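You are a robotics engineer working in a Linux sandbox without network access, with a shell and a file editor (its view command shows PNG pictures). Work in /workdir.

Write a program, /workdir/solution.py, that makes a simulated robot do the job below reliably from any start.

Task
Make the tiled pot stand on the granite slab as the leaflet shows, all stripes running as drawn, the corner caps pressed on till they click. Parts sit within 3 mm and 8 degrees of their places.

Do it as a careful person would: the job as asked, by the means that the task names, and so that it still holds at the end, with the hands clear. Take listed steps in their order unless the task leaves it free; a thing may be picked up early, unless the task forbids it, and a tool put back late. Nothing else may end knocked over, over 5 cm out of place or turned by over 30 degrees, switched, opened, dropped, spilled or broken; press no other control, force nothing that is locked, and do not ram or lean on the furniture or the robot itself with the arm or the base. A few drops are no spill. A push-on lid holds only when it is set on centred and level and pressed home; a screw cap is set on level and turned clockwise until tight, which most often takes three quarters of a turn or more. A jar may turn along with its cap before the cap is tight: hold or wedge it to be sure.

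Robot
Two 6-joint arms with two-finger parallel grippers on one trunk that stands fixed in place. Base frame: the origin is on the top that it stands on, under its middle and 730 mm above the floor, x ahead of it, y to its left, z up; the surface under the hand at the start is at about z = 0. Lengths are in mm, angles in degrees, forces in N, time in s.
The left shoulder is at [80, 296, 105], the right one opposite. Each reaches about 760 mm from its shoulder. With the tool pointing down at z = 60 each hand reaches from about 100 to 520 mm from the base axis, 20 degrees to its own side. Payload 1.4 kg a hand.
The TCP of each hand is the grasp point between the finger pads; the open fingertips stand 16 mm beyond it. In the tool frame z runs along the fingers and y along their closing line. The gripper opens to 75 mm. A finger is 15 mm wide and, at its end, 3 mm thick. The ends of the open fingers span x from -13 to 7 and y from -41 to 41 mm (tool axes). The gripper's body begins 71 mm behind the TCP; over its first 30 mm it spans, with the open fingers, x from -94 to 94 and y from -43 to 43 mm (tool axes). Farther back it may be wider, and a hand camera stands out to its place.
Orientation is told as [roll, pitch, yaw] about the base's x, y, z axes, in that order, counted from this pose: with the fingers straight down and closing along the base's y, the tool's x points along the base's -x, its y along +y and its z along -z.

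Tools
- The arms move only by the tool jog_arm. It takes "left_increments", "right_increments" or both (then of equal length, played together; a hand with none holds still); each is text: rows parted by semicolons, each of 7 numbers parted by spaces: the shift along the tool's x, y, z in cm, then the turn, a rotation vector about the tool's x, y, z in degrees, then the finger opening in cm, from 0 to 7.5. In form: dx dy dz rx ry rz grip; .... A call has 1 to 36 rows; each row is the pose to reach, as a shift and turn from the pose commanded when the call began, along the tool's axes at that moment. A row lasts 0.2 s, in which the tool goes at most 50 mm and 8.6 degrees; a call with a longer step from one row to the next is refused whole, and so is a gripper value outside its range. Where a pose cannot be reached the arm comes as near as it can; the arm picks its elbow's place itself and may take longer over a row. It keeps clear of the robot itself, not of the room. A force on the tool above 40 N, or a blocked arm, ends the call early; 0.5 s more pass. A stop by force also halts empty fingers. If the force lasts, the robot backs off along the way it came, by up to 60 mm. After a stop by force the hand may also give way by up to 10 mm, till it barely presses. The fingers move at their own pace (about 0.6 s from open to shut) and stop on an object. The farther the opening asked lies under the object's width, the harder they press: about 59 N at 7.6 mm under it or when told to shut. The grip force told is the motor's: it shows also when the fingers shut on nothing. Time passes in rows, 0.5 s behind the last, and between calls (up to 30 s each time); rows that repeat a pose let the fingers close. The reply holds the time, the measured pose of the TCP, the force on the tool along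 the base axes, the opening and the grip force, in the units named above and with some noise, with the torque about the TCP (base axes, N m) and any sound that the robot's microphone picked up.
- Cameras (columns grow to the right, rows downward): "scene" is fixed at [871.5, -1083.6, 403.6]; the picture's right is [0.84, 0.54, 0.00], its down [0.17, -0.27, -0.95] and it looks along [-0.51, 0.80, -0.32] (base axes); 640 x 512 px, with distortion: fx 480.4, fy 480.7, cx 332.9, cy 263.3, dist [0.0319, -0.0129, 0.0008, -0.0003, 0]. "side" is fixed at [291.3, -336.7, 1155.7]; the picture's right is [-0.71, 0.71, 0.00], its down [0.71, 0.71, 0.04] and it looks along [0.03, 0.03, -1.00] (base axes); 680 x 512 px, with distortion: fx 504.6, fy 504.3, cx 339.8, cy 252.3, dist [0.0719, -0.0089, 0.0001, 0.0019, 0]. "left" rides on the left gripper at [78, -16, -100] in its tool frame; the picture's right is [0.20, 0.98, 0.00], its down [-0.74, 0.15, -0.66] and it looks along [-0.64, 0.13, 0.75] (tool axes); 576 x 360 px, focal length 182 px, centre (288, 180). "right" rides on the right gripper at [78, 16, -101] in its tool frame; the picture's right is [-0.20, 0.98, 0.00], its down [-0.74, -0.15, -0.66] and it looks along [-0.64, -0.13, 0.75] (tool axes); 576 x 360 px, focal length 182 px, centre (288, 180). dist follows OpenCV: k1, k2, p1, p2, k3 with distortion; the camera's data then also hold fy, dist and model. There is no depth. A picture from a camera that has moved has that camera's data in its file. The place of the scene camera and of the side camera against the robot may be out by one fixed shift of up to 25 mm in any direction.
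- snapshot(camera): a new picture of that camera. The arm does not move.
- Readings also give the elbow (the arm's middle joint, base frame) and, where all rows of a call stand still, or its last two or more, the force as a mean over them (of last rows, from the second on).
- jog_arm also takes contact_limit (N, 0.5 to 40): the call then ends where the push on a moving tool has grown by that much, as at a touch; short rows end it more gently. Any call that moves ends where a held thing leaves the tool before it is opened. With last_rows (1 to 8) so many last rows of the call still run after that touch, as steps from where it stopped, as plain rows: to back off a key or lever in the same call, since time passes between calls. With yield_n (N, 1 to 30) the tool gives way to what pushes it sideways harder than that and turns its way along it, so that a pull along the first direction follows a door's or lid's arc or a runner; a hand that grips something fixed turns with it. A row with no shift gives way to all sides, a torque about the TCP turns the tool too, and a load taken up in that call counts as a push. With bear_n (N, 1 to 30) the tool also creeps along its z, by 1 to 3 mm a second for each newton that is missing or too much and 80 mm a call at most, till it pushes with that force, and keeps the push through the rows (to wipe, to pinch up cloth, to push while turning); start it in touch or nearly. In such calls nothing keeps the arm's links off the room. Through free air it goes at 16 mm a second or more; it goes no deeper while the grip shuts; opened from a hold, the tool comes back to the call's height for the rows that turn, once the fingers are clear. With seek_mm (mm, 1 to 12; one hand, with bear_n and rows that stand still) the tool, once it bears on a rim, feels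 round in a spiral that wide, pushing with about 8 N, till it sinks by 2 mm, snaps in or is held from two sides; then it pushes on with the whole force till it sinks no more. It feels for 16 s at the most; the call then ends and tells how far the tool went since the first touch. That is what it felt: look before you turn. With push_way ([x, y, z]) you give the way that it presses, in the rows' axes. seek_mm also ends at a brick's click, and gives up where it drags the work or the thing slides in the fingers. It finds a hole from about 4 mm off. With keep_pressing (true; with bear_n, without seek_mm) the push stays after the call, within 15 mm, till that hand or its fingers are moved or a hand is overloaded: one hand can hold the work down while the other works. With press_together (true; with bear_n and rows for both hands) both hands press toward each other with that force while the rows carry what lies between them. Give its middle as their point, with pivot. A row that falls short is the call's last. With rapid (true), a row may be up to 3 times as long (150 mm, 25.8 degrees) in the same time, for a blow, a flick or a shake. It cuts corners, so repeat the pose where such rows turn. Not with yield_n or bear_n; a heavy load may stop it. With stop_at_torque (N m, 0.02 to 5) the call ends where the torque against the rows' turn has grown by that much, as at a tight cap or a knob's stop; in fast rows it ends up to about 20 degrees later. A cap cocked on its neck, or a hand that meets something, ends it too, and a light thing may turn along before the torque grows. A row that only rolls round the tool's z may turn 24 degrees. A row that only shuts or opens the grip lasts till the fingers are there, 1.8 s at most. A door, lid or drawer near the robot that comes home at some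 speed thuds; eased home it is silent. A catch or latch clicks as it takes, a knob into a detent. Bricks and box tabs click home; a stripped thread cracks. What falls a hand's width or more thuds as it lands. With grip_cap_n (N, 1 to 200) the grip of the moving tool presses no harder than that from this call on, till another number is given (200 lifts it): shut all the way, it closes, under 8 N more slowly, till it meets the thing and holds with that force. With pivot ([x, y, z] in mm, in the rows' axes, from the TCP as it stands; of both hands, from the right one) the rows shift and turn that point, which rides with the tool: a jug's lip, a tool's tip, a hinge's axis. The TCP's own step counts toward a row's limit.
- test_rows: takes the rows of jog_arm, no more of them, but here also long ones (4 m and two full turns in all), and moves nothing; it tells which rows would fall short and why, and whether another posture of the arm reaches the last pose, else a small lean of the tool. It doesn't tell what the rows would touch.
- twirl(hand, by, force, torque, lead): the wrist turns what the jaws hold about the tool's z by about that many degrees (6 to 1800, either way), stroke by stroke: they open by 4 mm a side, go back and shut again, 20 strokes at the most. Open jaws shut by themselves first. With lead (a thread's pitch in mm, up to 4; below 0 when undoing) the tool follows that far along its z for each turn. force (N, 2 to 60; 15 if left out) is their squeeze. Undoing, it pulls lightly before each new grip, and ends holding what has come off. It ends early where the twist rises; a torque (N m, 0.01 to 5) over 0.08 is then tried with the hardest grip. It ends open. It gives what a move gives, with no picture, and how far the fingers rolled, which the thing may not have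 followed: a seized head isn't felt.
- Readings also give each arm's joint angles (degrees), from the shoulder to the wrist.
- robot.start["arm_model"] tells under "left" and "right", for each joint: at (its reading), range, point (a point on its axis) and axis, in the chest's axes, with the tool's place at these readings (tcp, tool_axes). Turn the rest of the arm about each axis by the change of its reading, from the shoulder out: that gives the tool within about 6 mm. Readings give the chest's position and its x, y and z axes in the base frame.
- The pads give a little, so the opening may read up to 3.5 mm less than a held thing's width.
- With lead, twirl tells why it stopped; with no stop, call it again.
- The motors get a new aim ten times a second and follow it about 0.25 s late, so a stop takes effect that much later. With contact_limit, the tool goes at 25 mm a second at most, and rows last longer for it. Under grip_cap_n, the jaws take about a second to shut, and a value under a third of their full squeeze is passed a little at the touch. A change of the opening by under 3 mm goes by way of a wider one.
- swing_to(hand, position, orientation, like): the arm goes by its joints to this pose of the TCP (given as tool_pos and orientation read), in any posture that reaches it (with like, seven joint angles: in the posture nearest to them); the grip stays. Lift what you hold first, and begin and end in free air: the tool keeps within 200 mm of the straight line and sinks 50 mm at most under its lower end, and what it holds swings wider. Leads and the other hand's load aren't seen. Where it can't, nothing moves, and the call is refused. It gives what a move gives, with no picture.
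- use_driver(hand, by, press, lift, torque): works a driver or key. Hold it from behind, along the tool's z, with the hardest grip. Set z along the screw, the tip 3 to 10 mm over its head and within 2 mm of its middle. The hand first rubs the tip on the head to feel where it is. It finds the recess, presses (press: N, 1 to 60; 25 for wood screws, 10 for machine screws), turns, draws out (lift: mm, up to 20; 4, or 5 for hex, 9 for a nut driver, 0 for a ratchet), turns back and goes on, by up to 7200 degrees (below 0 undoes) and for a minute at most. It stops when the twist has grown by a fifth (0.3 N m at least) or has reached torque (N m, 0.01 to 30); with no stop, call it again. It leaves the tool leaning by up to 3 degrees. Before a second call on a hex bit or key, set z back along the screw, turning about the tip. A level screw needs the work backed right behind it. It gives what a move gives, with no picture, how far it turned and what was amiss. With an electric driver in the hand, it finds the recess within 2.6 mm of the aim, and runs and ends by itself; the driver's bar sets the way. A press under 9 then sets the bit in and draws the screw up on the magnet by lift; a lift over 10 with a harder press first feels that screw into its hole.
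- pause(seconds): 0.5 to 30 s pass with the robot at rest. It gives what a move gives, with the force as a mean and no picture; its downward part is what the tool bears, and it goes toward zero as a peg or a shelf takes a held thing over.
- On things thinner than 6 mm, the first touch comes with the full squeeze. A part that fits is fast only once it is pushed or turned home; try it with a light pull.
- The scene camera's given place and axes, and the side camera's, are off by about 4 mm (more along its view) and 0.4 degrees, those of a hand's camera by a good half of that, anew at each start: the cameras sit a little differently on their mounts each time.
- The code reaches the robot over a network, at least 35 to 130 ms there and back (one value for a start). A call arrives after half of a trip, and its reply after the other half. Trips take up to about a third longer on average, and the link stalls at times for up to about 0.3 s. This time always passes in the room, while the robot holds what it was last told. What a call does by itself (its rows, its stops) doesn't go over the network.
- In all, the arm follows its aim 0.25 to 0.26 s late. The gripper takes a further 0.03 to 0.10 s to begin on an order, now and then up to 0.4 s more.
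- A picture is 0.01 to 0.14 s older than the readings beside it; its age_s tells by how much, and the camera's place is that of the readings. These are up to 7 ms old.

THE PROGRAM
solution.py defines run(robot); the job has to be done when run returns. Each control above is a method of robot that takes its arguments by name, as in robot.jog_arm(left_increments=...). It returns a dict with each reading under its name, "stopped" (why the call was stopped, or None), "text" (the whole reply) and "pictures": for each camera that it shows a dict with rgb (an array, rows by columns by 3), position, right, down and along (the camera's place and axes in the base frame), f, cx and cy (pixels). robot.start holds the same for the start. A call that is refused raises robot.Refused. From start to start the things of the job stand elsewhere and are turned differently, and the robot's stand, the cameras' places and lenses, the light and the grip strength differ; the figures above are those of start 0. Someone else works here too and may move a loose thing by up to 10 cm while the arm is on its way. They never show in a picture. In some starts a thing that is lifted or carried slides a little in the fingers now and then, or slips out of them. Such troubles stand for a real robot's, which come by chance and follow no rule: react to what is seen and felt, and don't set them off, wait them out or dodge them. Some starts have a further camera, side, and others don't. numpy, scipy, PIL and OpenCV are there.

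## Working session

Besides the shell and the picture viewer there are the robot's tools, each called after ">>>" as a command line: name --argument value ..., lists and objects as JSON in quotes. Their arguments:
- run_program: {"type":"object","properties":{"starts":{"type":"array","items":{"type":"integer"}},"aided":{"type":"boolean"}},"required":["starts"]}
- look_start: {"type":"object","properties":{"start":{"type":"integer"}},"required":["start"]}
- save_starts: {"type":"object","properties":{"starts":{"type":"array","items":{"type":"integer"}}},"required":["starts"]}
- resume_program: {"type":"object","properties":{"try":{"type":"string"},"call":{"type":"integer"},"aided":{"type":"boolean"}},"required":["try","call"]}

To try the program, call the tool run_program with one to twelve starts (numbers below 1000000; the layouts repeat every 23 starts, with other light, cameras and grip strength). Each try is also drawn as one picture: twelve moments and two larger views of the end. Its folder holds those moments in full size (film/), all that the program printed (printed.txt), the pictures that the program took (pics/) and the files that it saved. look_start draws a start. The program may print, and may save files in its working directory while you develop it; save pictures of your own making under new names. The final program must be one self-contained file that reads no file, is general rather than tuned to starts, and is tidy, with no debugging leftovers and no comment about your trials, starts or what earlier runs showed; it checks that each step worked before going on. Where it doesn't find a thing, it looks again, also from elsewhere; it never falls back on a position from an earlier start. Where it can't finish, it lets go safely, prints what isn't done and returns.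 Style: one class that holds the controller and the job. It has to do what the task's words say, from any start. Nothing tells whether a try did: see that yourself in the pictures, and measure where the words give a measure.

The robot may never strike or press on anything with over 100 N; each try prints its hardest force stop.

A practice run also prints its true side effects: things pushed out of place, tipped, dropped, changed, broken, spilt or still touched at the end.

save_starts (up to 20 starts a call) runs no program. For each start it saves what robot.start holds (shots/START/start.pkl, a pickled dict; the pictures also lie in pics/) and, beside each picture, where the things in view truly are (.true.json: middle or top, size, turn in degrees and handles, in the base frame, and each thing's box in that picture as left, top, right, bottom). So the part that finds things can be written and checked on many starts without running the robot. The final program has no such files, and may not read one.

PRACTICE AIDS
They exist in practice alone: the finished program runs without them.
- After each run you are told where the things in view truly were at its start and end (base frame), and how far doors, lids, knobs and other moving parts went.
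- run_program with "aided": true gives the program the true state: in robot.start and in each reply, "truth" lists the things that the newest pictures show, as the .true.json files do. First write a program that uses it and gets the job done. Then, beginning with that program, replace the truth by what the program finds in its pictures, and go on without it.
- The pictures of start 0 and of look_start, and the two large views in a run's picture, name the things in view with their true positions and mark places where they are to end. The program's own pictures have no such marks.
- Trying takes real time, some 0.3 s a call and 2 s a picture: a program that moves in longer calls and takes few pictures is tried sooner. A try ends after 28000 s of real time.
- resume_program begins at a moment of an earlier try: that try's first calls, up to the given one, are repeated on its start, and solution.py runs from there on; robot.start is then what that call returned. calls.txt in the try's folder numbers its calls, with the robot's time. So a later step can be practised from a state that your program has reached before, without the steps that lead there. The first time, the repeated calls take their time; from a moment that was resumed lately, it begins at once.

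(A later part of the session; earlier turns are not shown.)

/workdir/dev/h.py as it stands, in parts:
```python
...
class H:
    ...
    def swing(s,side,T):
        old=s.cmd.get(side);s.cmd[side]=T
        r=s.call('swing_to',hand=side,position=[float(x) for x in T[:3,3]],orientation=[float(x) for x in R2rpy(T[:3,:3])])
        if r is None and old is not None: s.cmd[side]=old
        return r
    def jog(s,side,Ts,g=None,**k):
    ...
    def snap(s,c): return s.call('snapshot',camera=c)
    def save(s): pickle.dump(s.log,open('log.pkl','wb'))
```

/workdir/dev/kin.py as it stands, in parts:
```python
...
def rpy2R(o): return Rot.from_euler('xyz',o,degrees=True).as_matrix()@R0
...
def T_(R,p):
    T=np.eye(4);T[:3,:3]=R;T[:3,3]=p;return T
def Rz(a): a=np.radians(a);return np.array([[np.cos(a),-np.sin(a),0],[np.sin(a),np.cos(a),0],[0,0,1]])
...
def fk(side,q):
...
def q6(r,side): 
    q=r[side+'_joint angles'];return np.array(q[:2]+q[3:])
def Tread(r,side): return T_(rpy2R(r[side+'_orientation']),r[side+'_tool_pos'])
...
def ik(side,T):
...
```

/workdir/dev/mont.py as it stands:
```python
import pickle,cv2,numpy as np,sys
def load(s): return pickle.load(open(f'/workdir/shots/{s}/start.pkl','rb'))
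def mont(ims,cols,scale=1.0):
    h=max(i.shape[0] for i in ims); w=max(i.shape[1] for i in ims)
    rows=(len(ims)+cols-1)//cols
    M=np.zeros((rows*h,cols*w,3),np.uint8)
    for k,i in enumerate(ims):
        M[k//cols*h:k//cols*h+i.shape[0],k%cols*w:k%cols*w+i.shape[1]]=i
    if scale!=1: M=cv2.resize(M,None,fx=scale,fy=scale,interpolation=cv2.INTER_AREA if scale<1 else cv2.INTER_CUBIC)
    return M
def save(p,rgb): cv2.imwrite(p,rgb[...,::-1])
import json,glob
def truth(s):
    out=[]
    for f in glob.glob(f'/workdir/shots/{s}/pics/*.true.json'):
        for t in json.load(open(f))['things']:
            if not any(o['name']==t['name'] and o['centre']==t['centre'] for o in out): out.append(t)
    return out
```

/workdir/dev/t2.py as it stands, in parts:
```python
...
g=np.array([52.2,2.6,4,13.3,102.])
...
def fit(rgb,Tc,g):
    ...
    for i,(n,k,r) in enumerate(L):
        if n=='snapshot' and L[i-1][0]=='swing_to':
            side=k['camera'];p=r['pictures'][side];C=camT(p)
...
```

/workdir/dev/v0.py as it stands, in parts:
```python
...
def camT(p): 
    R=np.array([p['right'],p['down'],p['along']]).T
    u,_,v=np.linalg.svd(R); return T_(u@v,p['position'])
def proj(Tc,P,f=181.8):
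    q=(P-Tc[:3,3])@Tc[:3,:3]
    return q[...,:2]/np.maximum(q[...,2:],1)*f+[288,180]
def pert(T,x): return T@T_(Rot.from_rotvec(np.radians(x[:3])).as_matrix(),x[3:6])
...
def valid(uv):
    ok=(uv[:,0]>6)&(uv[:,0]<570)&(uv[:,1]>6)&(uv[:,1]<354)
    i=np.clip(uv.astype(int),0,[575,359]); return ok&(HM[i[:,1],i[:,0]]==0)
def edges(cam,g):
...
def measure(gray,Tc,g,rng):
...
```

```bash
cd /workdir/dev; cat > t4.py <<'E'
from v0 import *
np.set_printoptions(precision=2,suppress=True,linewidth=220)
D=pickle.load(open('cal.pkl','rb'))
def fkP(side,q):
    r=np.radians(q);e=264*np.sin(r[1]);w=e+252*np.sin(r[1]+r[2]-.24);P=r[1:4].sum();p5=w+74*np.sin(P);g=p5+60*np.sin(P)*np.sin(r[4])
    return [1,(1.5*e/2+1.0*(e+w)/2+.5*w+.4*p5+.8*g)/1000,(1.0*(w-e)/2+.5*(w-e)+.4*(p5-e)+.8*(g-e))/500,(.4*(p5-w)+.8*(g-w))/130,np.cos(r[4])*np.cos(P),1]
for (s,side),v in D.items():
    X=np.mean([np.linalg.inv(fk(side,d[0]))@d[1] for d in v],0);u,_,vv=np.linalg.svd(X[:3,:3]);X[:3,:3]=u@vv
    Q=np.array([ik(side,d[1]@np.linalg.inv(X)) for d in v]);C=np.array([d[3] for d in v]);dq=np.array([d[3]-q6(d[4],side) for d in v]);G=np.array([fkP(side,q) for q in Q])
    o=[]
    for j in range(6):
        m=np.abs(dq[:,j])>4;A=np.c_[np.sign(dq[m,j]),G[m,j]];y=(Q-C)[m,j];x=np.linalg.lstsq(A,y)[0];o.append('%5.2f %5.2f (%.2f)'%(*x,(y-A@x).std()))
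    print(s,side[0],' | '.join(o))
E
python3 t4.py
cd ..; cat > solution.py <<'E'
import sys; sys.path.insert(0,'/workdir/dev')
from h import *
def run(robot):
    h=H(robot);rng=np.random.default_rng(1)
    park=np.array([-50,-10,105,80,90,0.])
    h.swing('left',fk('left',park))
    side='right'
    q0=ik(side,T_(rpy2R([0,0,45]),[360,-60,80]));h.swing(side,fk(side,q0))
    A=np.array([.6,1.6,-1.6,1.2,1.4,1.4]);tags=[]
    def go(tag,f):
        for i in range(7):
            q=q0+rng.uniform(-.5,.5,6)
            r=h.jog(side,[fk(side,x) for x in f(q)])
            if r: r['tag']=tag
    go('dith1',lambda q:[q+(-1)**k*A*(1-k/11) for k in range(12)])
    go('dith2',lambda q:[q+(-1)**(k//2)*A*(1-k/23) for k in range(24)])
    go('dith3',lambda q:[q+(-1)**k*A*1.5*(1-k/31) for k in range(32)])
    go('ramp',lambda q:[q+A*k for k in(1,2,2,2,1.5,1,.5,0)])
    go('step',lambda q:[q+A*k for k in(1,2,2,2,0)])
    go('slow',lambda q:[q+A*k for k in(1,2,2,1.6,1.2,1,.8,.6,.4,.3,.2,.1,0)])
    # look at the right gripper from the left one
    h.swing('right',T_(rpy2R([0,0,90]),[330,-40,130]))
    h.swing('left',T_(rpy2R([0,-40,-90]),[330,60,150]));h.snap('left')
    h.swing('right',T_(rpy2R([0,0,0]),[330,-60,130]));h.snap('left')
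    h.jog('right',[h.cmd['right']],g=0);h.snap('left');h.snap('right')
    h.swing('left',T_(rpy2R([0,-20,-60]),[340,50,120]));h.snap('left')
    h.swing('left',T_(rpy2R([0,0,0]),[330,50,120]));h.snap('left');h.snap('scene')
    h.save()
E
```

```text
25 r -0.13 -0.18 (0.15) | -0.61  0.08 (0.29) | -0.57  0.06 (0.18) | -0.31  0.07 (0.49) | -0.54  0.00 (0.17) | -0.34 -0.26 (0.23)
25 l -0.18  0.12 (0.13) | -0.58 -0.24 (0.25) | -0.64  0.12 (0.23) | -0.61 -0.06 (0.28) | -0.45 -0.12 (0.15) | -0.31  0.10 (0.19)
9 r -0.32  0.13 (0.14) | -0.51  0.06 (0.22) | -0.58 -0.03 (0.17) | -0.51 -0.06 (0.24) | -0.56 -0.15 (0.18) | -0.38  0.12 (0.20)
9 l -0.23 -0.06 (0.12) | -0.54  0.02 (0.31) | -0.59 -0.04 (0.18) | -0.65  0.09 (0.21) | -0.60  0.14 (0.18) | -0.39 -0.08 (0.14)
7 r -0.24  0.11 (0.13) | -0.43 -0.14 (0.20) | -0.69  0.04 (0.19) | -0.58 -0.26 (0.36) | -0.50 -0.01 (0.17) | -0.29  0.17 (0.20)
7 l -0.23  0.02 (0.13) | -0.69  0.19 (0.16) | -0.51 -0.11 (0.41) | -0.39  0.20 (0.36) | -0.41 -0.08 (0.17) | -0.32 -0.08 (0.18)
```

>>> run_program --starts '[9]'

```text
start 9: the program ran to its end; ended at 167 s after 57 calls; force stops 0; side effects: none; picture: runs/005_start9/film.png
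truly, at the start (base frame, mm): granite slab middle [325.0, -41.0, 12.0], turned -91.0 degrees; brown centre tile middle [105.0, 20.0, 6.0], turned -61.0 degrees; grey striped tile middle [328.0, -216.0, 6.0], turned -159.0 degrees; grey striped tile middle [280.0, 282.0, 6.0], turned 14.0 degrees; grey striped tile middle [325.0, 394.0, 6.0], turned -49.0 degrees; grey striped tile middle [246.0, 128.0, 6.0], turned 67.0 degrees; cream striped tile middle [140.0, 192.0, 6.0], turned -160.0 degrees; cream striped tile middle [430.0, 239.0, 6.0], turned -122.0 degrees; cream striped tile middle [489.0, -20.0, 6.0], turned -170.0 degrees; cream striped tile middle [392.0, 139.0, 6.0], turned 24.0 degrees; walnut edge strip middle [119.0, -141.0, 6.0], turned 130.0 degrees; walnut edge strip middle [223.0, -367.0, 6.0], turned 49.0 degrees; walnut edge strip middle [459.0, -283.0, 6.0], turned -112.0 degrees; walnut edge strip middle [444.0, -453.0, 6.0], turned -15.0 degrees; brass corner cap middle [244.0, -263.0, 6.0], turned -132.0 degrees; brass corner cap middle [131.0, -295.0, 6.0], turned 98.0 degrees
truly, at the end (base frame, mm): granite slab middle [325.0, -41.0, 12.0], turned -91.0 degrees; brown centre tile middle [105.0, 20.0, 6.0], turned -61.0 degrees; grey striped tile middle [328.0, -216.0, 6.0], turned -159.0 degrees; grey striped tile middle [280.0, 282.0, 6.0], turned 14.0 degrees; grey striped tile middle [325.0, 394.0, 6.0], turned -49.0 degrees; grey striped tile middle [246.0, 128.0, 6.0], turned 67.0 degrees; cream striped tile middle [140.0, 192.0, 6.0], turned -160.0 degrees; cream striped tile middle [430.0, 239.0, 6.0], turned -122.0 degrees; cream striped tile middle [489.0, -20.0, 6.0], turned -170.0 degrees; cream striped tile middle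 [392.0, 139.0, 6.0], turned 24.0 degrees; walnut edge strip middle [119.0, -141.0, 6.0], turned 130.0 degrees; walnut edge strip middle [223.0, -367.0, 6.0], turned 49.0 degrees; walnut edge strip middle [459.0, -283.0, 6.0], turned -112.0 degrees; walnut edge strip middle [444.0, -453.0, 6.0], turned -15.0 degrees; brass corner cap middle [244.0, -263.0, 6.0], turned -132.0 degrees; brass corner cap middle [131.0, -295.0, 6.0], turned 98.0 degrees
swing_to refused it found no way there; nothing moved
swing_to refused it found no way there; nothing moved
swing_to refused it found no way there; nothing moved
```

```bash
cd /workdir/dev; python3 - <<'E'
from v0 import *
import glob
np.set_printoptions(precision=2,suppress=True,linewidth=220)
L=pickle.load(open(sorted(glob.glob('/workdir/runs/*/log.pkl'))[-1],'rb'))
E={}
for n,k,r in L:
    if 'tag' in r: E.setdefault(r['tag'],[]).append(np.r_[q6(r,'right')-ik('right',r['cmd']['right']),r['right_tool_pos']-r['cmd']['right'][:3,3],r['real']])
for t,v in E.items(): print(t,np.mean(v,0),np.std(v,0))
ims=[p['rgb'] for n,k,r in L[1:] for p in r['pictures'].values()]
save('a.png',mont(ims,3))
E
```

```text
dith1 [ 0.01  0.03  0.31 -0.18  0.06  0.02 -0.49 -0.39 -1.45  3.47] [0.07 0.15 0.19 0.07 0.06 0.06 0.47 0.57 0.57 0.31]
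dith2 [ 0.03  0.12  0.11  0.02 -0.06  0.   -0.71 -0.02 -1.19  6.43] [0.04 0.07 0.18 0.1  0.06 0.09 0.36 0.55 0.55 0.39]
dith3 [-0.04  0.1   0.1  -0.02  0.07  0.07 -0.07 -0.46 -0.89  7.69] [0.04 0.17 0.21 0.14 0.04 0.06 0.27 0.3  0.67 0.58]
ramp [ 0.27  1.06 -0.51  0.56  0.59  0.4  -0.99 -0.28 -4.45  2.52] [0.1  0.17 0.28 0.2  0.11 0.19 0.09 0.69 0.46 0.25]
step [ 0.35  1.18 -0.24  0.25  0.5   0.28 -1.21  0.46 -6.33  1.85] [0.13 0.21 0.24 0.11 0.12 0.15 0.69 0.76 1.15 0.25]
slow [ 0.27  1.14 -0.5   0.54  0.64  0.55 -0.68 -0.14 -4.75  3.79] [0.08 0.22 0.33 0.27 0.09 0.11 0.31 0.43 0.57 0.31]
```

View /workdir/dev/a.png

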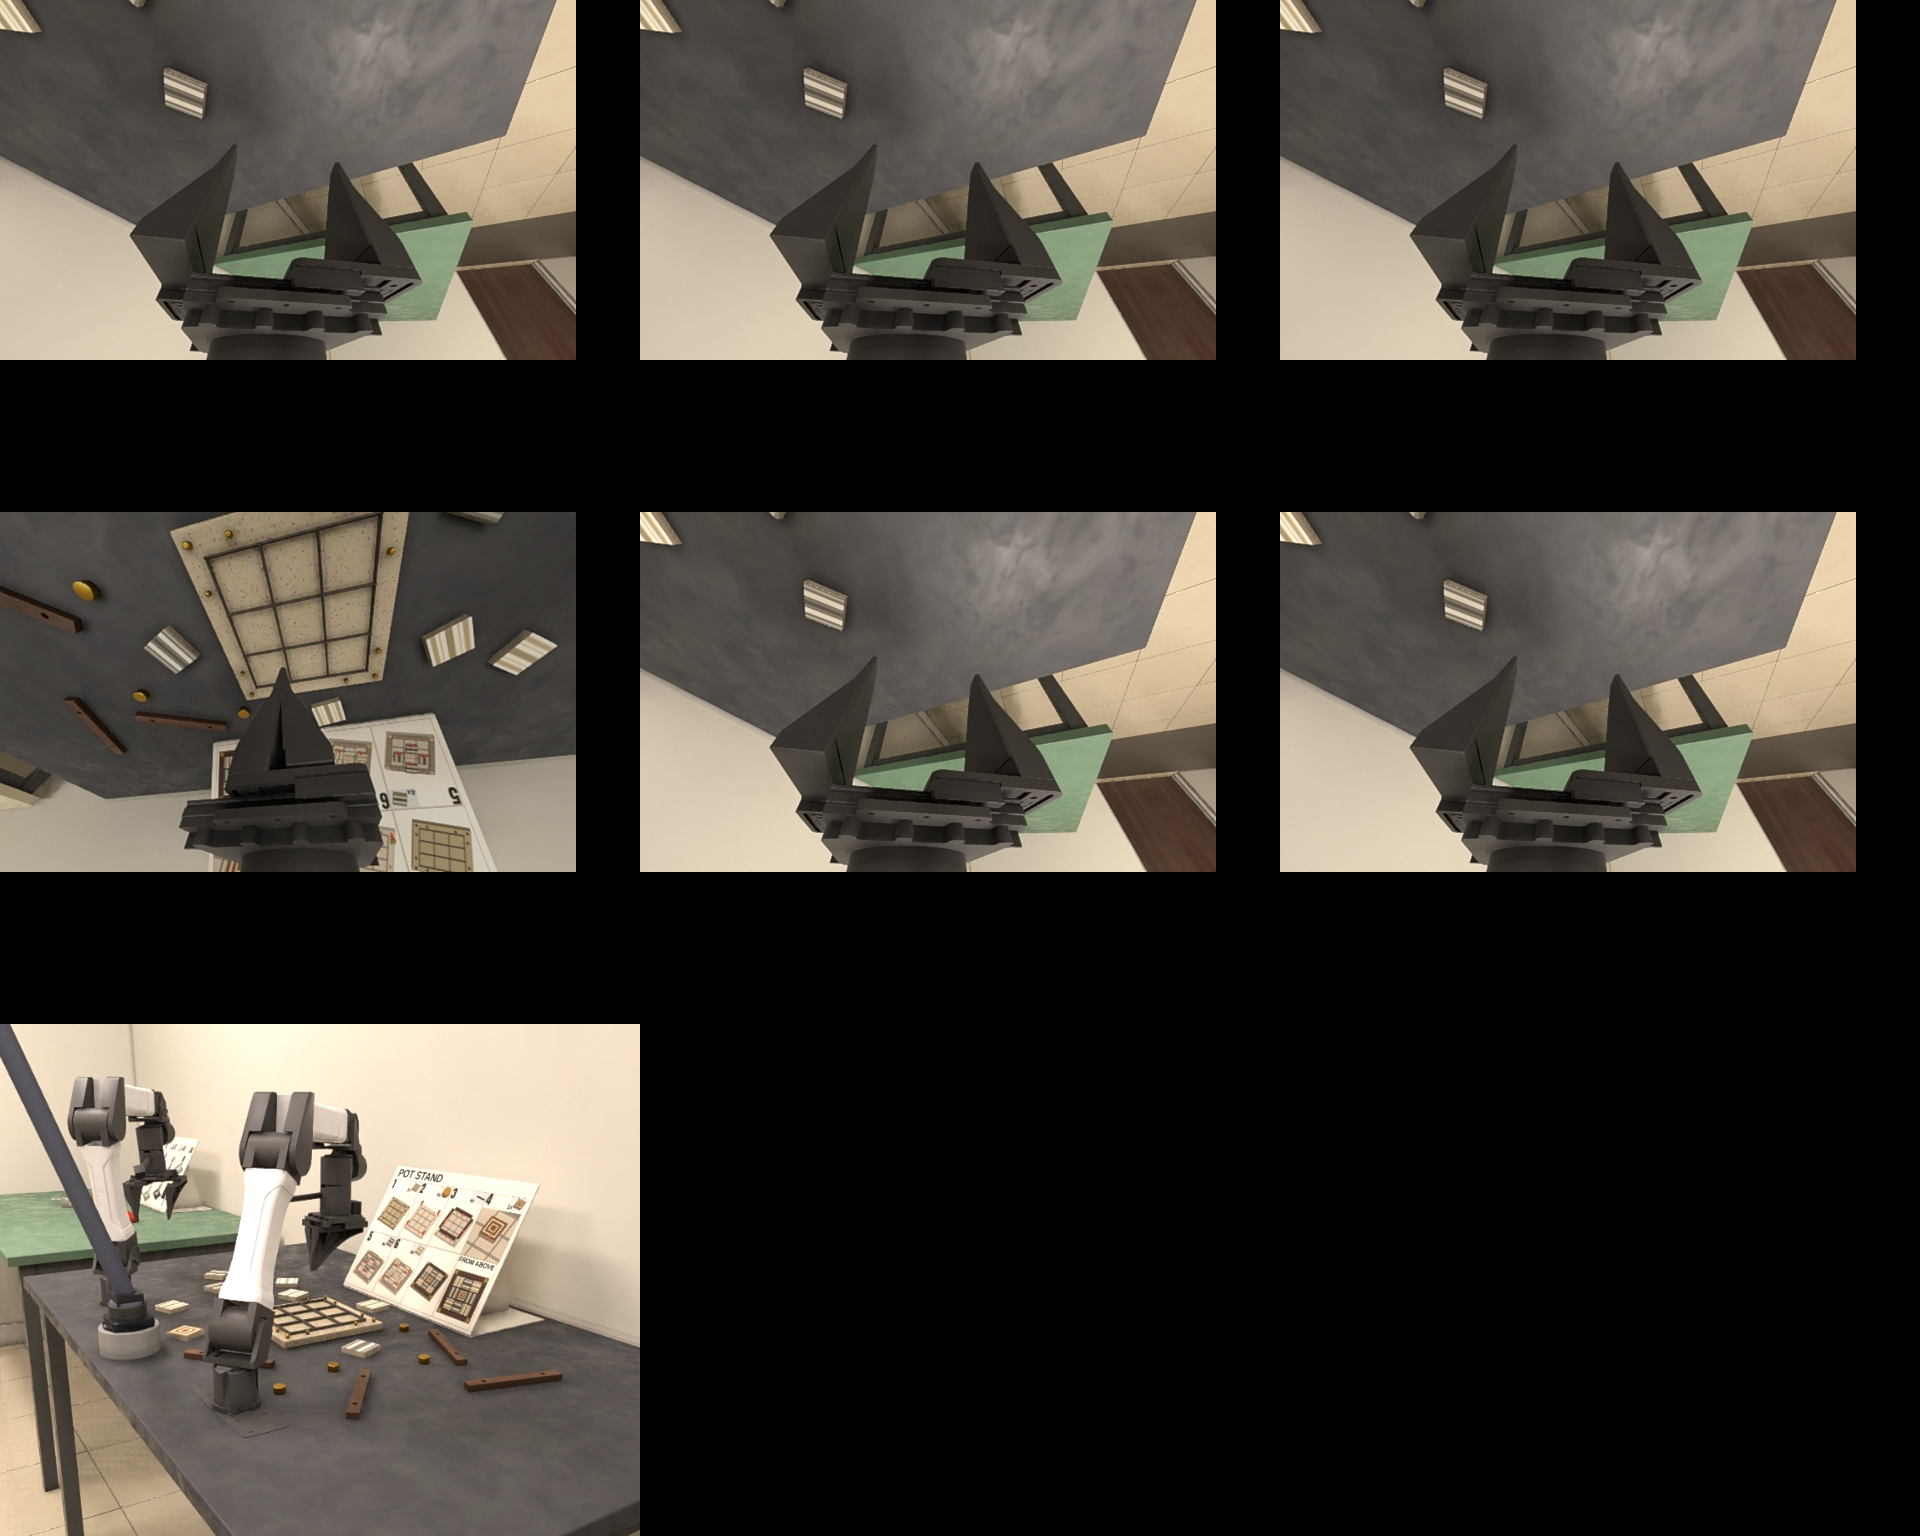

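```bash
cd /workdir/dev; cat > t5.py <<'E'
from v0 import *
import glob
np.set_printoptions(precision=2,suppress=True,linewidth=220)
def jac(side,q):
    T=fk(side,q);J=[]
    for j in range(6):
        U=fk(side,q+.01*np.eye(6)[j]);J.append(np.r_[(U[:3,3]-T[:3,3])/1000,Rot.from_matrix(U[:3,:3]@T[:3,:3].T).as_rotvec()]/np.radians(.01))
    return np.array(J).T
if __name__=='__main__':
  for f in sorted(glob.glob('/workdir/runs/00[45]*/log.pkl')):
    L=pickle.load(open(f,'rb'))
    for side in('right','left'):
        A=[];B=[]
        for n,k,r in L:
            if (n=='swing_to' and k['hand']==side) or (n=='jog_arm' and side+'_increments' in k):
                q=q6(r,side);A.append(np.radians(q-ik(side,r['cmd'][side])));B.append(jac(side,q).T@np.r_[r[side+'_ft_force'],r[side+'_moment']])
        A=np.array(A);B=np.array(B)
        if len(A)>10: print(f[14:26],side,np.array([np.polyfit(A[:,j],B[:,j],1)[0] for j in range(6)]),np.array([np.corrcoef(A[:,j],B[:,j])[0,1] for j in range(6)]))
E
python3 t5.py
cat > t6.py <<'E'
from t2 import *
import v0
from scipy.sparse import lil_matrix
L=pickle.load(open('/workdir/runs/004_start25/log.pkl','rb'));S=T_(np.eye(3),[330,-50,0])
F=[]
for i,(n,k,r) in enumerate(L):
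    if n=='snapshot' and L[i-1][0]=='swing_to':
        p=r['pictures'][k['camera']];T,c,e=fit(p['rgb'],np.linalg.inv(S)@camT(p),g)
        if c>200 and e<.3: F.append((p['rgb'],T,measure(p['rgb'].astype(np.float32).mean(2),T,g,2)))
pickle.dump([f[:2] for f in F],open('fits1.pkl','wb'))
F=sorted(F,key=lambda f:np.linalg.norm(f[1][:3,3]))[:30]
def res(x,xs):
    o=[]
    for (rgb,T,(m,n,ok)),xx in zip(F,xs):
        P,_,_=edges(T[:3,3],np.r_[x[:4],102]);uv=proj(pert(T,xx),P[ok],x[4])+x[5:7];rib=np.abs(P[ok,:2]).max(1)<100
        o.append(((uv-m[ok])*n[ok]).sum(1)+np.where(rib,x[7],x[8]))
    return o
x=np.r_[g[:4],181.8,0,0,0,0];xs=np.zeros((len(F),6))
for it in range(6):
    r=res(x,xs);Jg=[res(x+1e-3*e,xs) for e in np.eye(9)];Jl=[res(x,xs+1e-3*e) for e in np.eye(6)]
    J=[];R=np.concatenate(r)
    for i in range(len(F)):
        B=np.zeros((len(r[i]),9+6*len(F)));B[:,:9]=np.array([a[i]-r[i] for a in Jg]).T/1e-3;B[:,9+6*i:15+6*i]=np.array([a[i]-r[i] for a in Jl]).T/1e-3;J.append(B)
    J=np.vstack(J);w=1/(1+(R/.3)**2);d=-np.linalg.solve(J.T@(J*w[:,None]),J.T@(w*R));x+=d[:9];xs+=d[9:].reshape(-1,6)
print(x.round(2),np.median(np.abs(R)))
# top views
def rect(rgb,T,z,r=110,s=.25):
    a=np.arange(-r,r,s);X,Y=np.meshgrid(a,a);uv=proj(T,np.dstack([X,Y,X*0+z])).astype(np.float32)
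    im=cv2.remap(rgb,uv[...,0].copy(),uv[...,1].copy(),cv2.INTER_CUBIC).astype(float);im[~valid(uv.reshape(-1,2)).reshape(X.shape)]=np.nan;return im
ims=[np.nan_to_num(np.nanmedian([rect(f[0],f[1],z) for f in F[:20]],0)).astype(np.uint8) for z in(13.3,22)]
save('a.png',mont(ims,2))
E
python3 t6.py 2>&1 | grep -v -i warn
```

```text
004_start25/ right [  1.29  -5.74  30.14 -16.07   0.34   3.5 ] [ 0.02 -0.32  0.6  -0.44  0.03  0.47]
004_start25/ left [ 10.48  -9.9   35.59 -11.01  -0.04   0.87] [ 0.14 -0.51  0.79 -0.36 -0.    0.1 ]
004_start7/l right [19.55 -7.43 34.11 -4.04 -3.81  1.85] [ 0.43 -0.29  0.75 -0.13 -0.39  0.26]
004_start7/l left [ -3.26  -9.31  35.79 -15.86  -2.25   5.39] [-0.04 -0.46  0.69 -0.4  -0.14  0.45]
004_start9/l right [  8.25 -10.63  40.83 -18.07  -0.79   4.54] [ 0.23 -0.49  0.81 -0.49 -0.08  0.56]
004_start9/l left [10.47 -1.34 29.08 -6.5   3.97  0.95] [ 0.2  -0.07  0.75 -0.25  0.4   0.13]
005_start9/l right [  2.12 -10.28  30.88 -26.3   -3.87   0.18] [ 0.03 -0.43  0.56 -0.52 -0.24  0.03]
[ 5.2010e+01  2.6500e+00  4.8600e+00  1.2790e+01  1.8213e+02 -6.5000e-01
 -3.6000e-01 -1.4000e-01  2.5000e-01] 0.13384401327030118
```

View /workdir/dev/a.png

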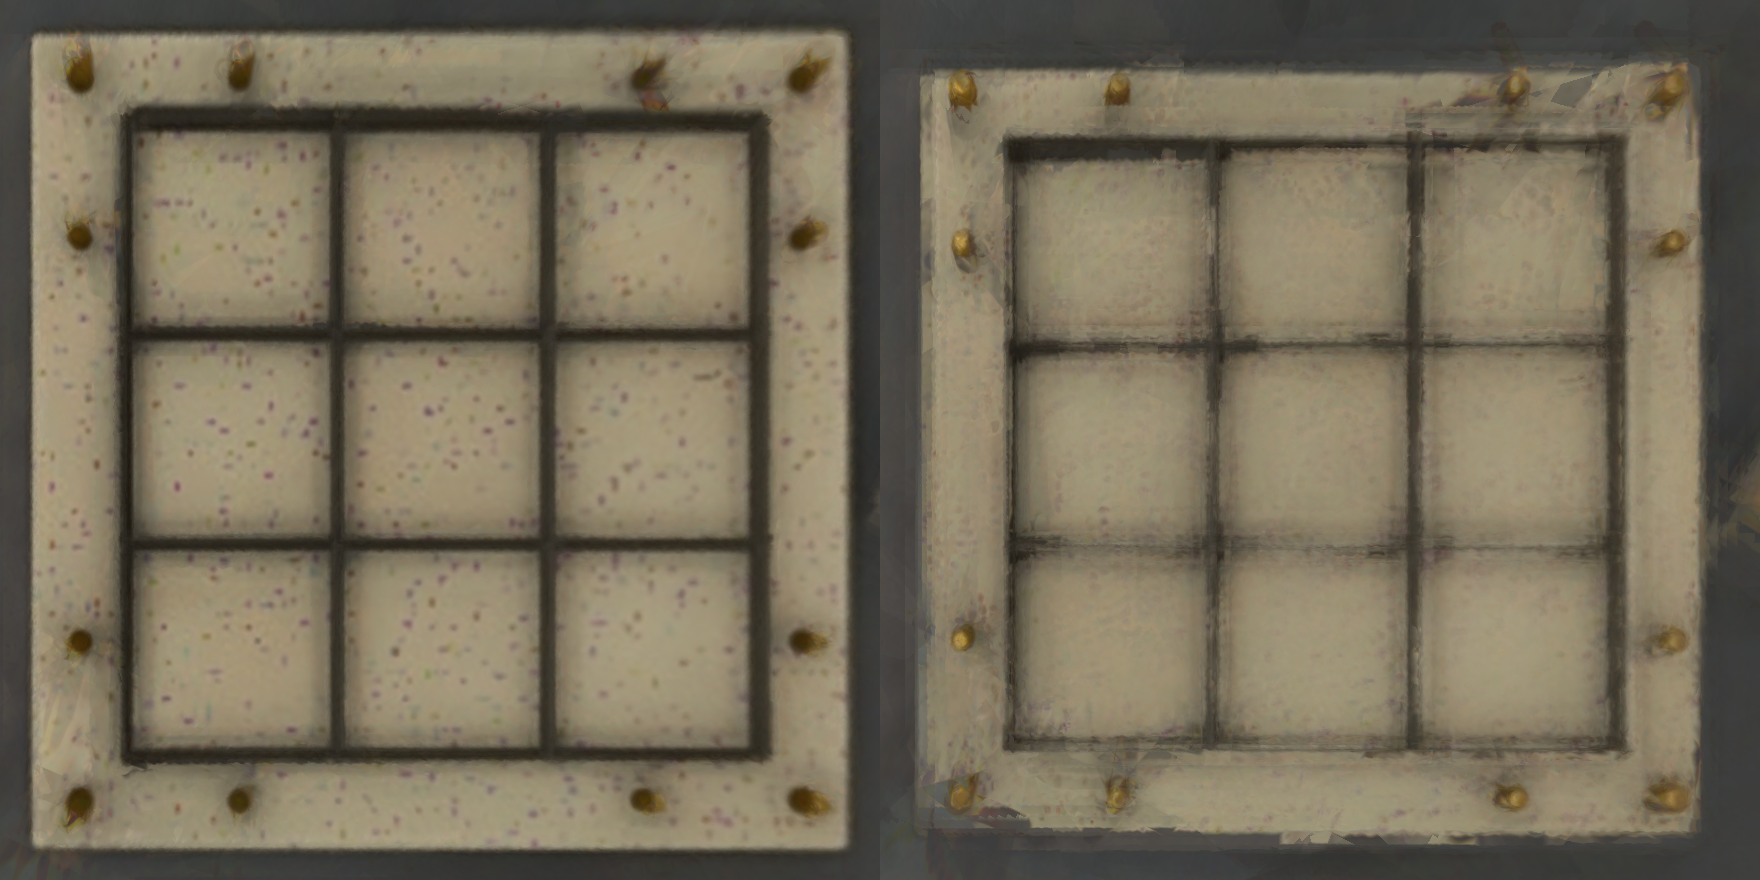

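```bash
cd /workdir/dev
python3 - <<'E'
from v0 import *
L=pickle.load(open('/workdir/runs/003_start2/log.pkl','rb'))
ims=[r['pictures']['right']['rgb'] for n,k,r in L if n=='snapshot' and 'right' in r['pictures']]
def z(im,x,y,w,h,s): return cv2.resize((255*(im[y:y+h,x:x+w]/255.)**.6).astype(np.uint8),None,fx=s,fy=s,interpolation=cv2.INTER_CUBIC)
save('a.png',mont([z(ims[4],190,130,190,130,5),z(ims[-3],190,130,190,130,5),z(ims[-2],190,130,190,130,5),z(ims[-1],190,130,190,130,5)],2))
F=pickle.load(open('fits0.pkl','rb'))+pickle.load(open('fits1.pkl','rb'))
T=truth(2)
def rect(rgb,T,c,yaw,z,rx,ry,s=.2):
    X,Y=np.meshgrid(np.arange(-rx,rx,s),np.arange(-ry,ry,s));P=np.dstack([X,Y,X*0+z])@Rz(yaw).T+[c[0]-330,c[1]+50,0];uv=(proj(T,P)-.5).astype(np.float32)
    return cv2.remap(rgb,uv[...,0].copy(),uv[...,1].copy(),cv2.INTER_CUBIC),valid(uv[::10,::10].reshape(-1,2)).all() and ((P[0,0]-T[:3,3])@T[:3,2]>0)
o=[]
for nm in('brown','grey','cream','brass','walnut'):
    c=[]
    for t in T:
        if t['name'].startswith(nm):
            for rgb,C in F:
                d=np.linalg.norm(C[:3,3]-[t['centre'][0]-330,t['centre'][1]+50,0])
                if d<230:
                    im,ok=rect(rgb,C,np.array(t['centre'][:2])+(Rz(t['yaw'])@[50,0,0])[:2]*(nm=='walnut'),t['yaw'],11,35,35)
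                    if ok: c.append((d**2/C[2,3],im))
    o+=[im for d,im in sorted(c,key=lambda a:a[0])[:3]]
save('b.png',mont(o,5))
E
```

```text
(no output)
```

View /workdir/dev/a.png

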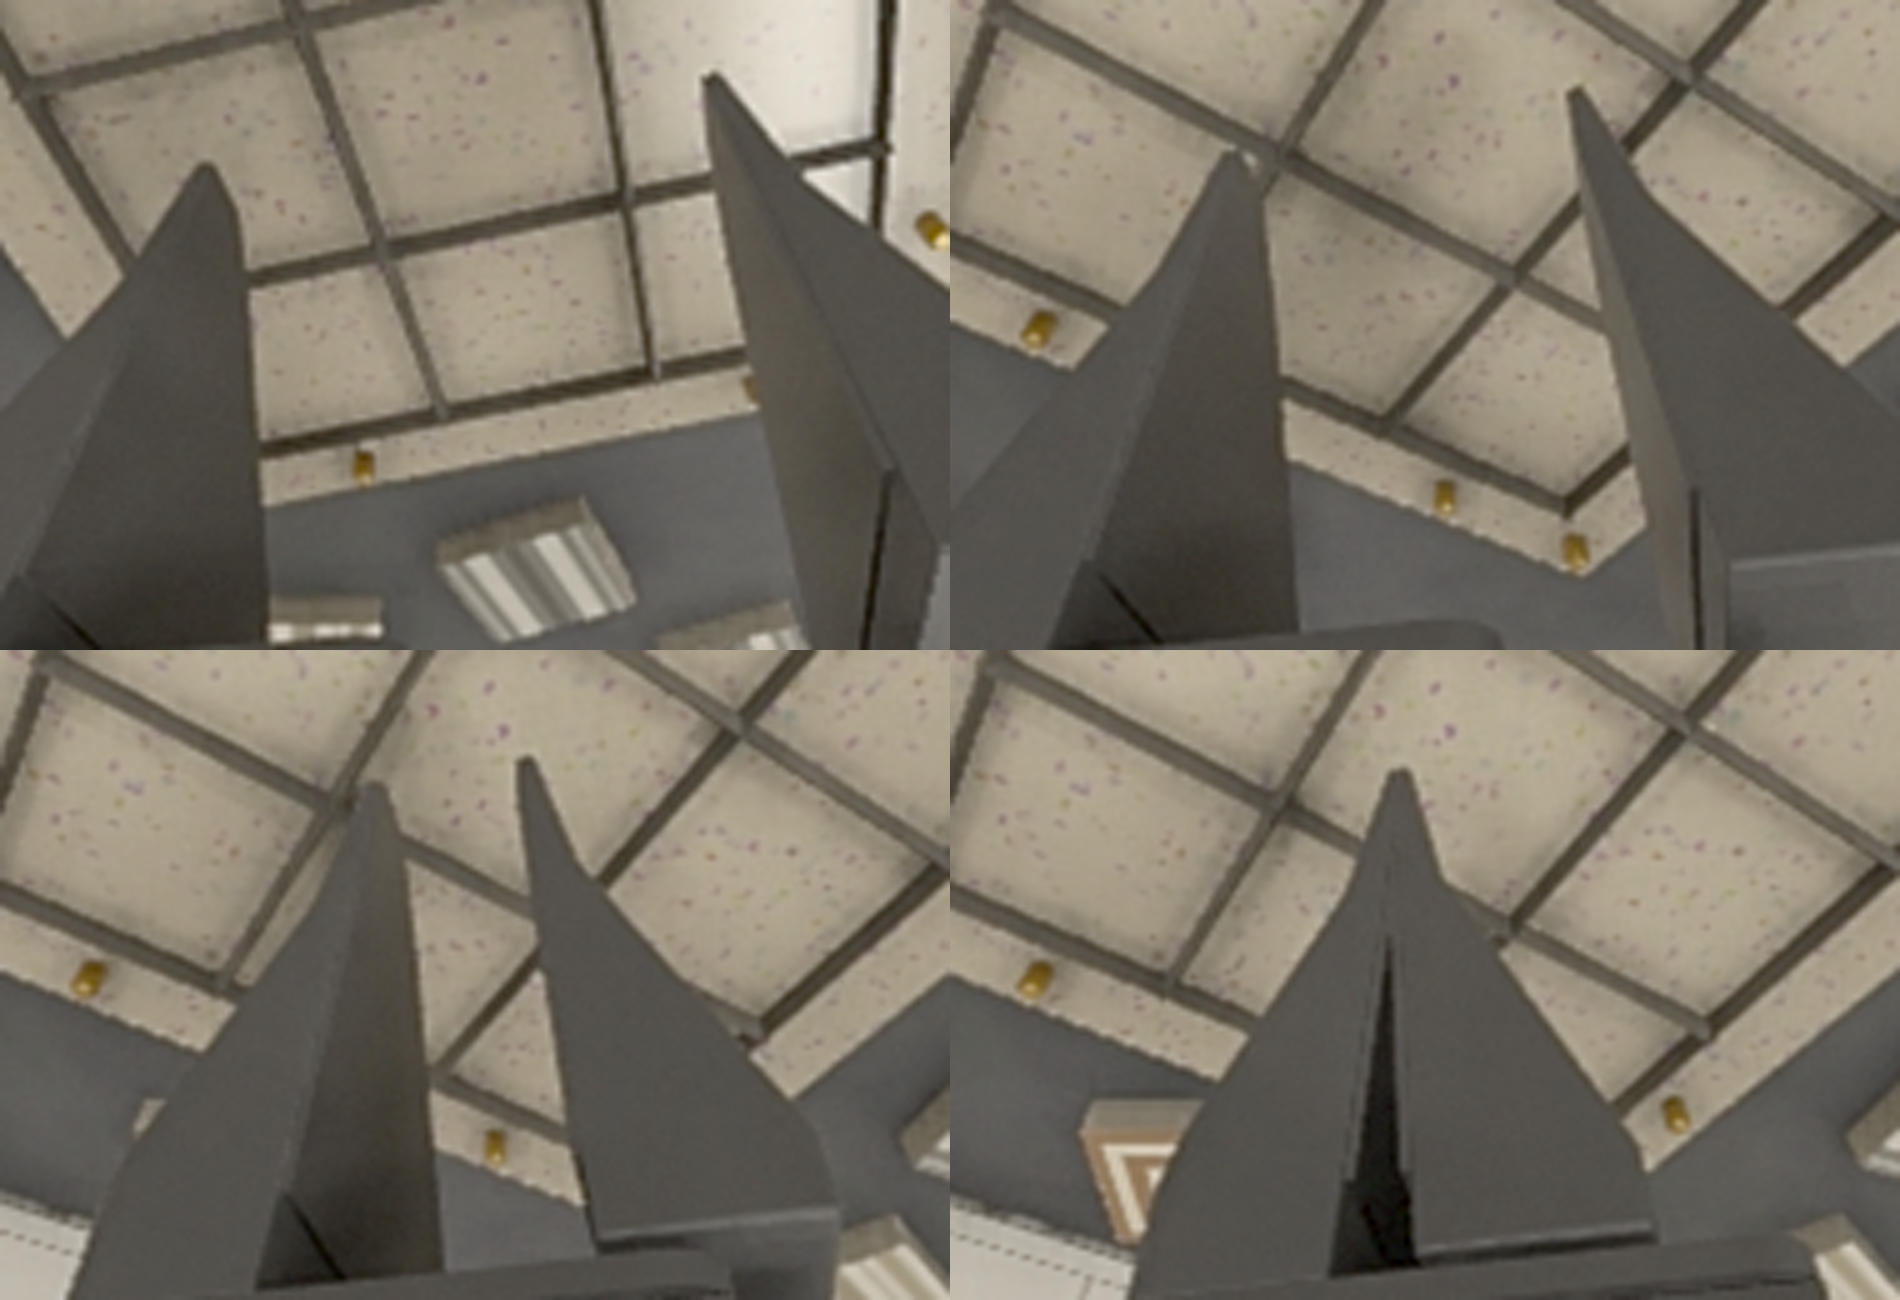

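View /workdir/dev/b.png

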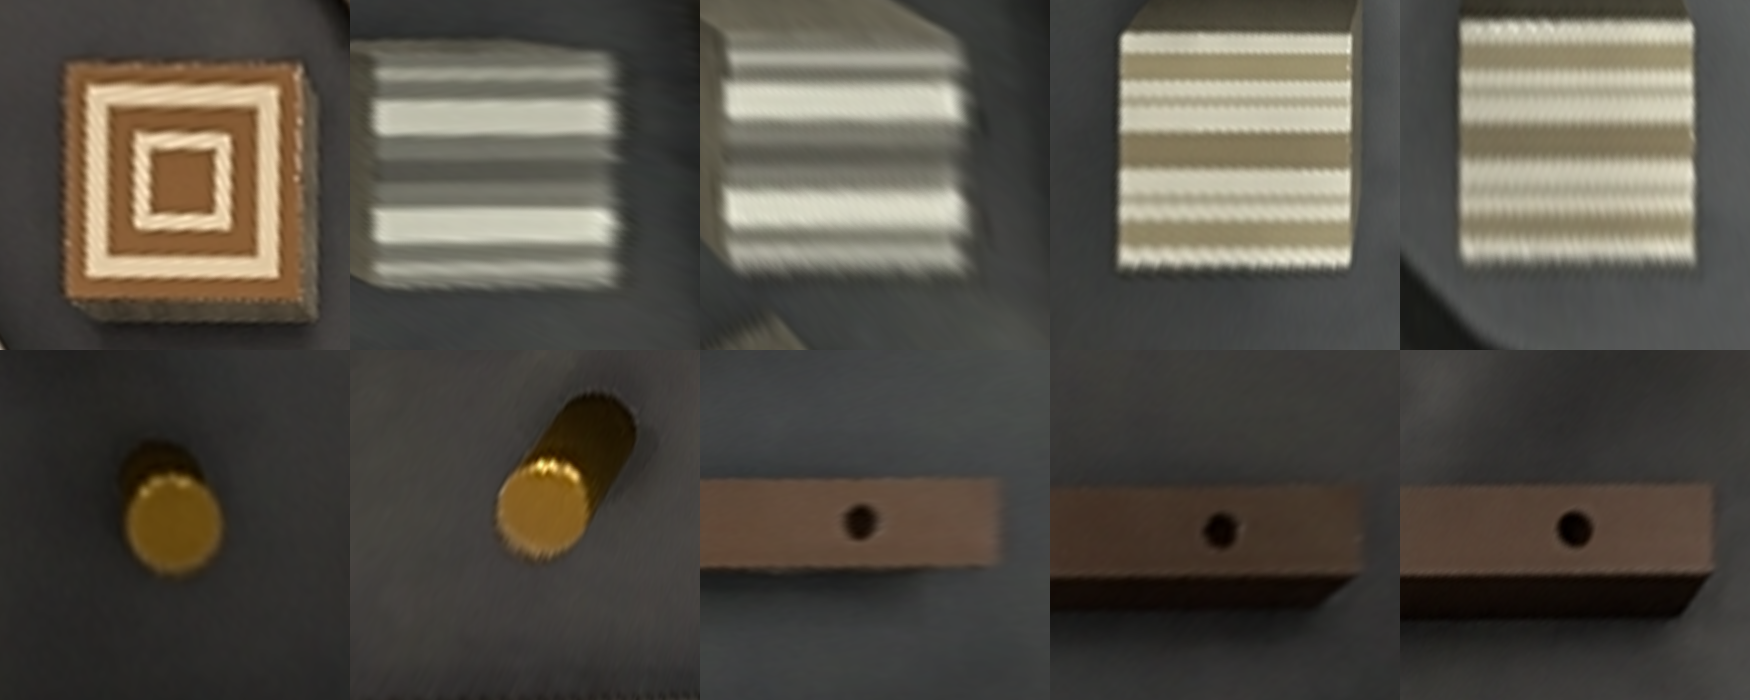

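```bash
cd /workdir/dev; python3 - <<'E'
from v0 import *
np.set_printoptions(precision=1,suppress=True,linewidth=200)
L=pickle.load(open('/workdir/runs/003_start2/log.pkl','rb'))
Xs=[np.linalg.inv(Tread(L[i-1][2],'right'))@camT(r['pictures']['right']) for i,(n,k,r) in enumerate(L) if n=='snapshot' and 'right' in r['pictures']]
X=np.mean(Xs,0);print(repr(X.round(4).tolist()))
for side in('left','right'):
    A=[]
    for s in range(40):
        d=load(s);A.append(np.linalg.inv(Tread(d,side))@camT(d['pictures'][side]))
    print(side,np.mean(A,0).round(4)[:3].tolist(),np.std(A,0)[:3,3],set(load(s)['pictures'][side]['f'] for s in range(40)))
def tri(obs):
    f=lambda p:np.concatenate([proj(X,np.array([p[0],s*(p[1]+w/2),p[2]]))-.5-(np.array(uv)/5+[189.6,129.6]) for s,w,uv in obs])
    r=least_squares(f,[0,0,0.]);return r.x,np.abs(r.fun).max().round(1)
print('tip',tri([(1,75,(712,74)),(1,50,(626,89)),(1,20,(526,108)),(-1,75,(207,163)),(-1,50,(283,151)),(-1,20,(373,134))]))
print('kink',tri([(1,75,(803,180)),(1,50,(700,200)),(1,20,(582,222)),(1,0,(495,236)),(-1,50,(207,275)),(-1,20,(310,262)),(-1,0,(392,252))]))
print('groove',tri([(1,75,(890,468)),(1,50,(745,490)),(-1,50,(143,570)),(-1,20,(287,542)),(-1,75,(20,578))]))
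print('base in',tri([(1,50,(780,565)),(1,20,(598,595)),(1,0,(465,612))]))
print('base out',tri([(1,20,(836,560)),(1,0,(700,574))]))
print('out2',tri([(1,20,(812,470)),(1,0,(684,490)),(-1,0,(222,535)),(-1,20,(122,530))]))
print('back tip',tri([(-1,75,(236,208)),(-1,50,(310,195)),(-1,20,(400,182))]))
def plane(uv,y):
    d=X[:3,:3]@np.r_[(np.array(uv)/5+[189.6,129.6]-[287.5,179.5])/181.8,1];return X[:3,3]+d*(y-X[1,3])/d[1]
for uv in((236,208),(250,320),(260,450),(268,640)): print(plane(uv,-37.5))
for uv in((705,80),(710,160),(760,430),(805,640)): print(plane(uv,37.5))
# leaflet
def ray(p,uv):
    K=np.array([[p['f'],0,p['cx']],[0,p['fy'],p['cy']],[0,0,1]]);x=cv2.undistortPoints(np.array([[uv]],float),K,p['dist'])[0,0];return camT(p)[:3,:3]@np.r_[x,1]
def tri2(obs):
    A=np.zeros((3,3));b=np.zeros(3)
    for p,uv in obs:
        d=ray(p,uv);d/=np.linalg.norm(d);M=np.eye(3)-np.outer(d,d);A+=M;b+=M@p['position']
    return np.linalg.solve(A,b)
d=load(2)['pictures']
F=pickle.load(open('fits0.pkl','rb'))
save('a.png',mont([F[11][0],F[0][0],F[1][0],F[2][0]],2,1.7))
E
```

```text
Traceback (most recent call last):
  File "<stdin>", line 4, in <module>
  File "/workdir/dev/kin.py", line 23, in Tread
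    def Tread(r,side): return T_(rpy2R(r[side+'_orientation']),r[side+'_tool_pos'])
                                       ~^^^^^^^^^^^^^^^^^^^^^
KeyError: 'right_orientation'
```

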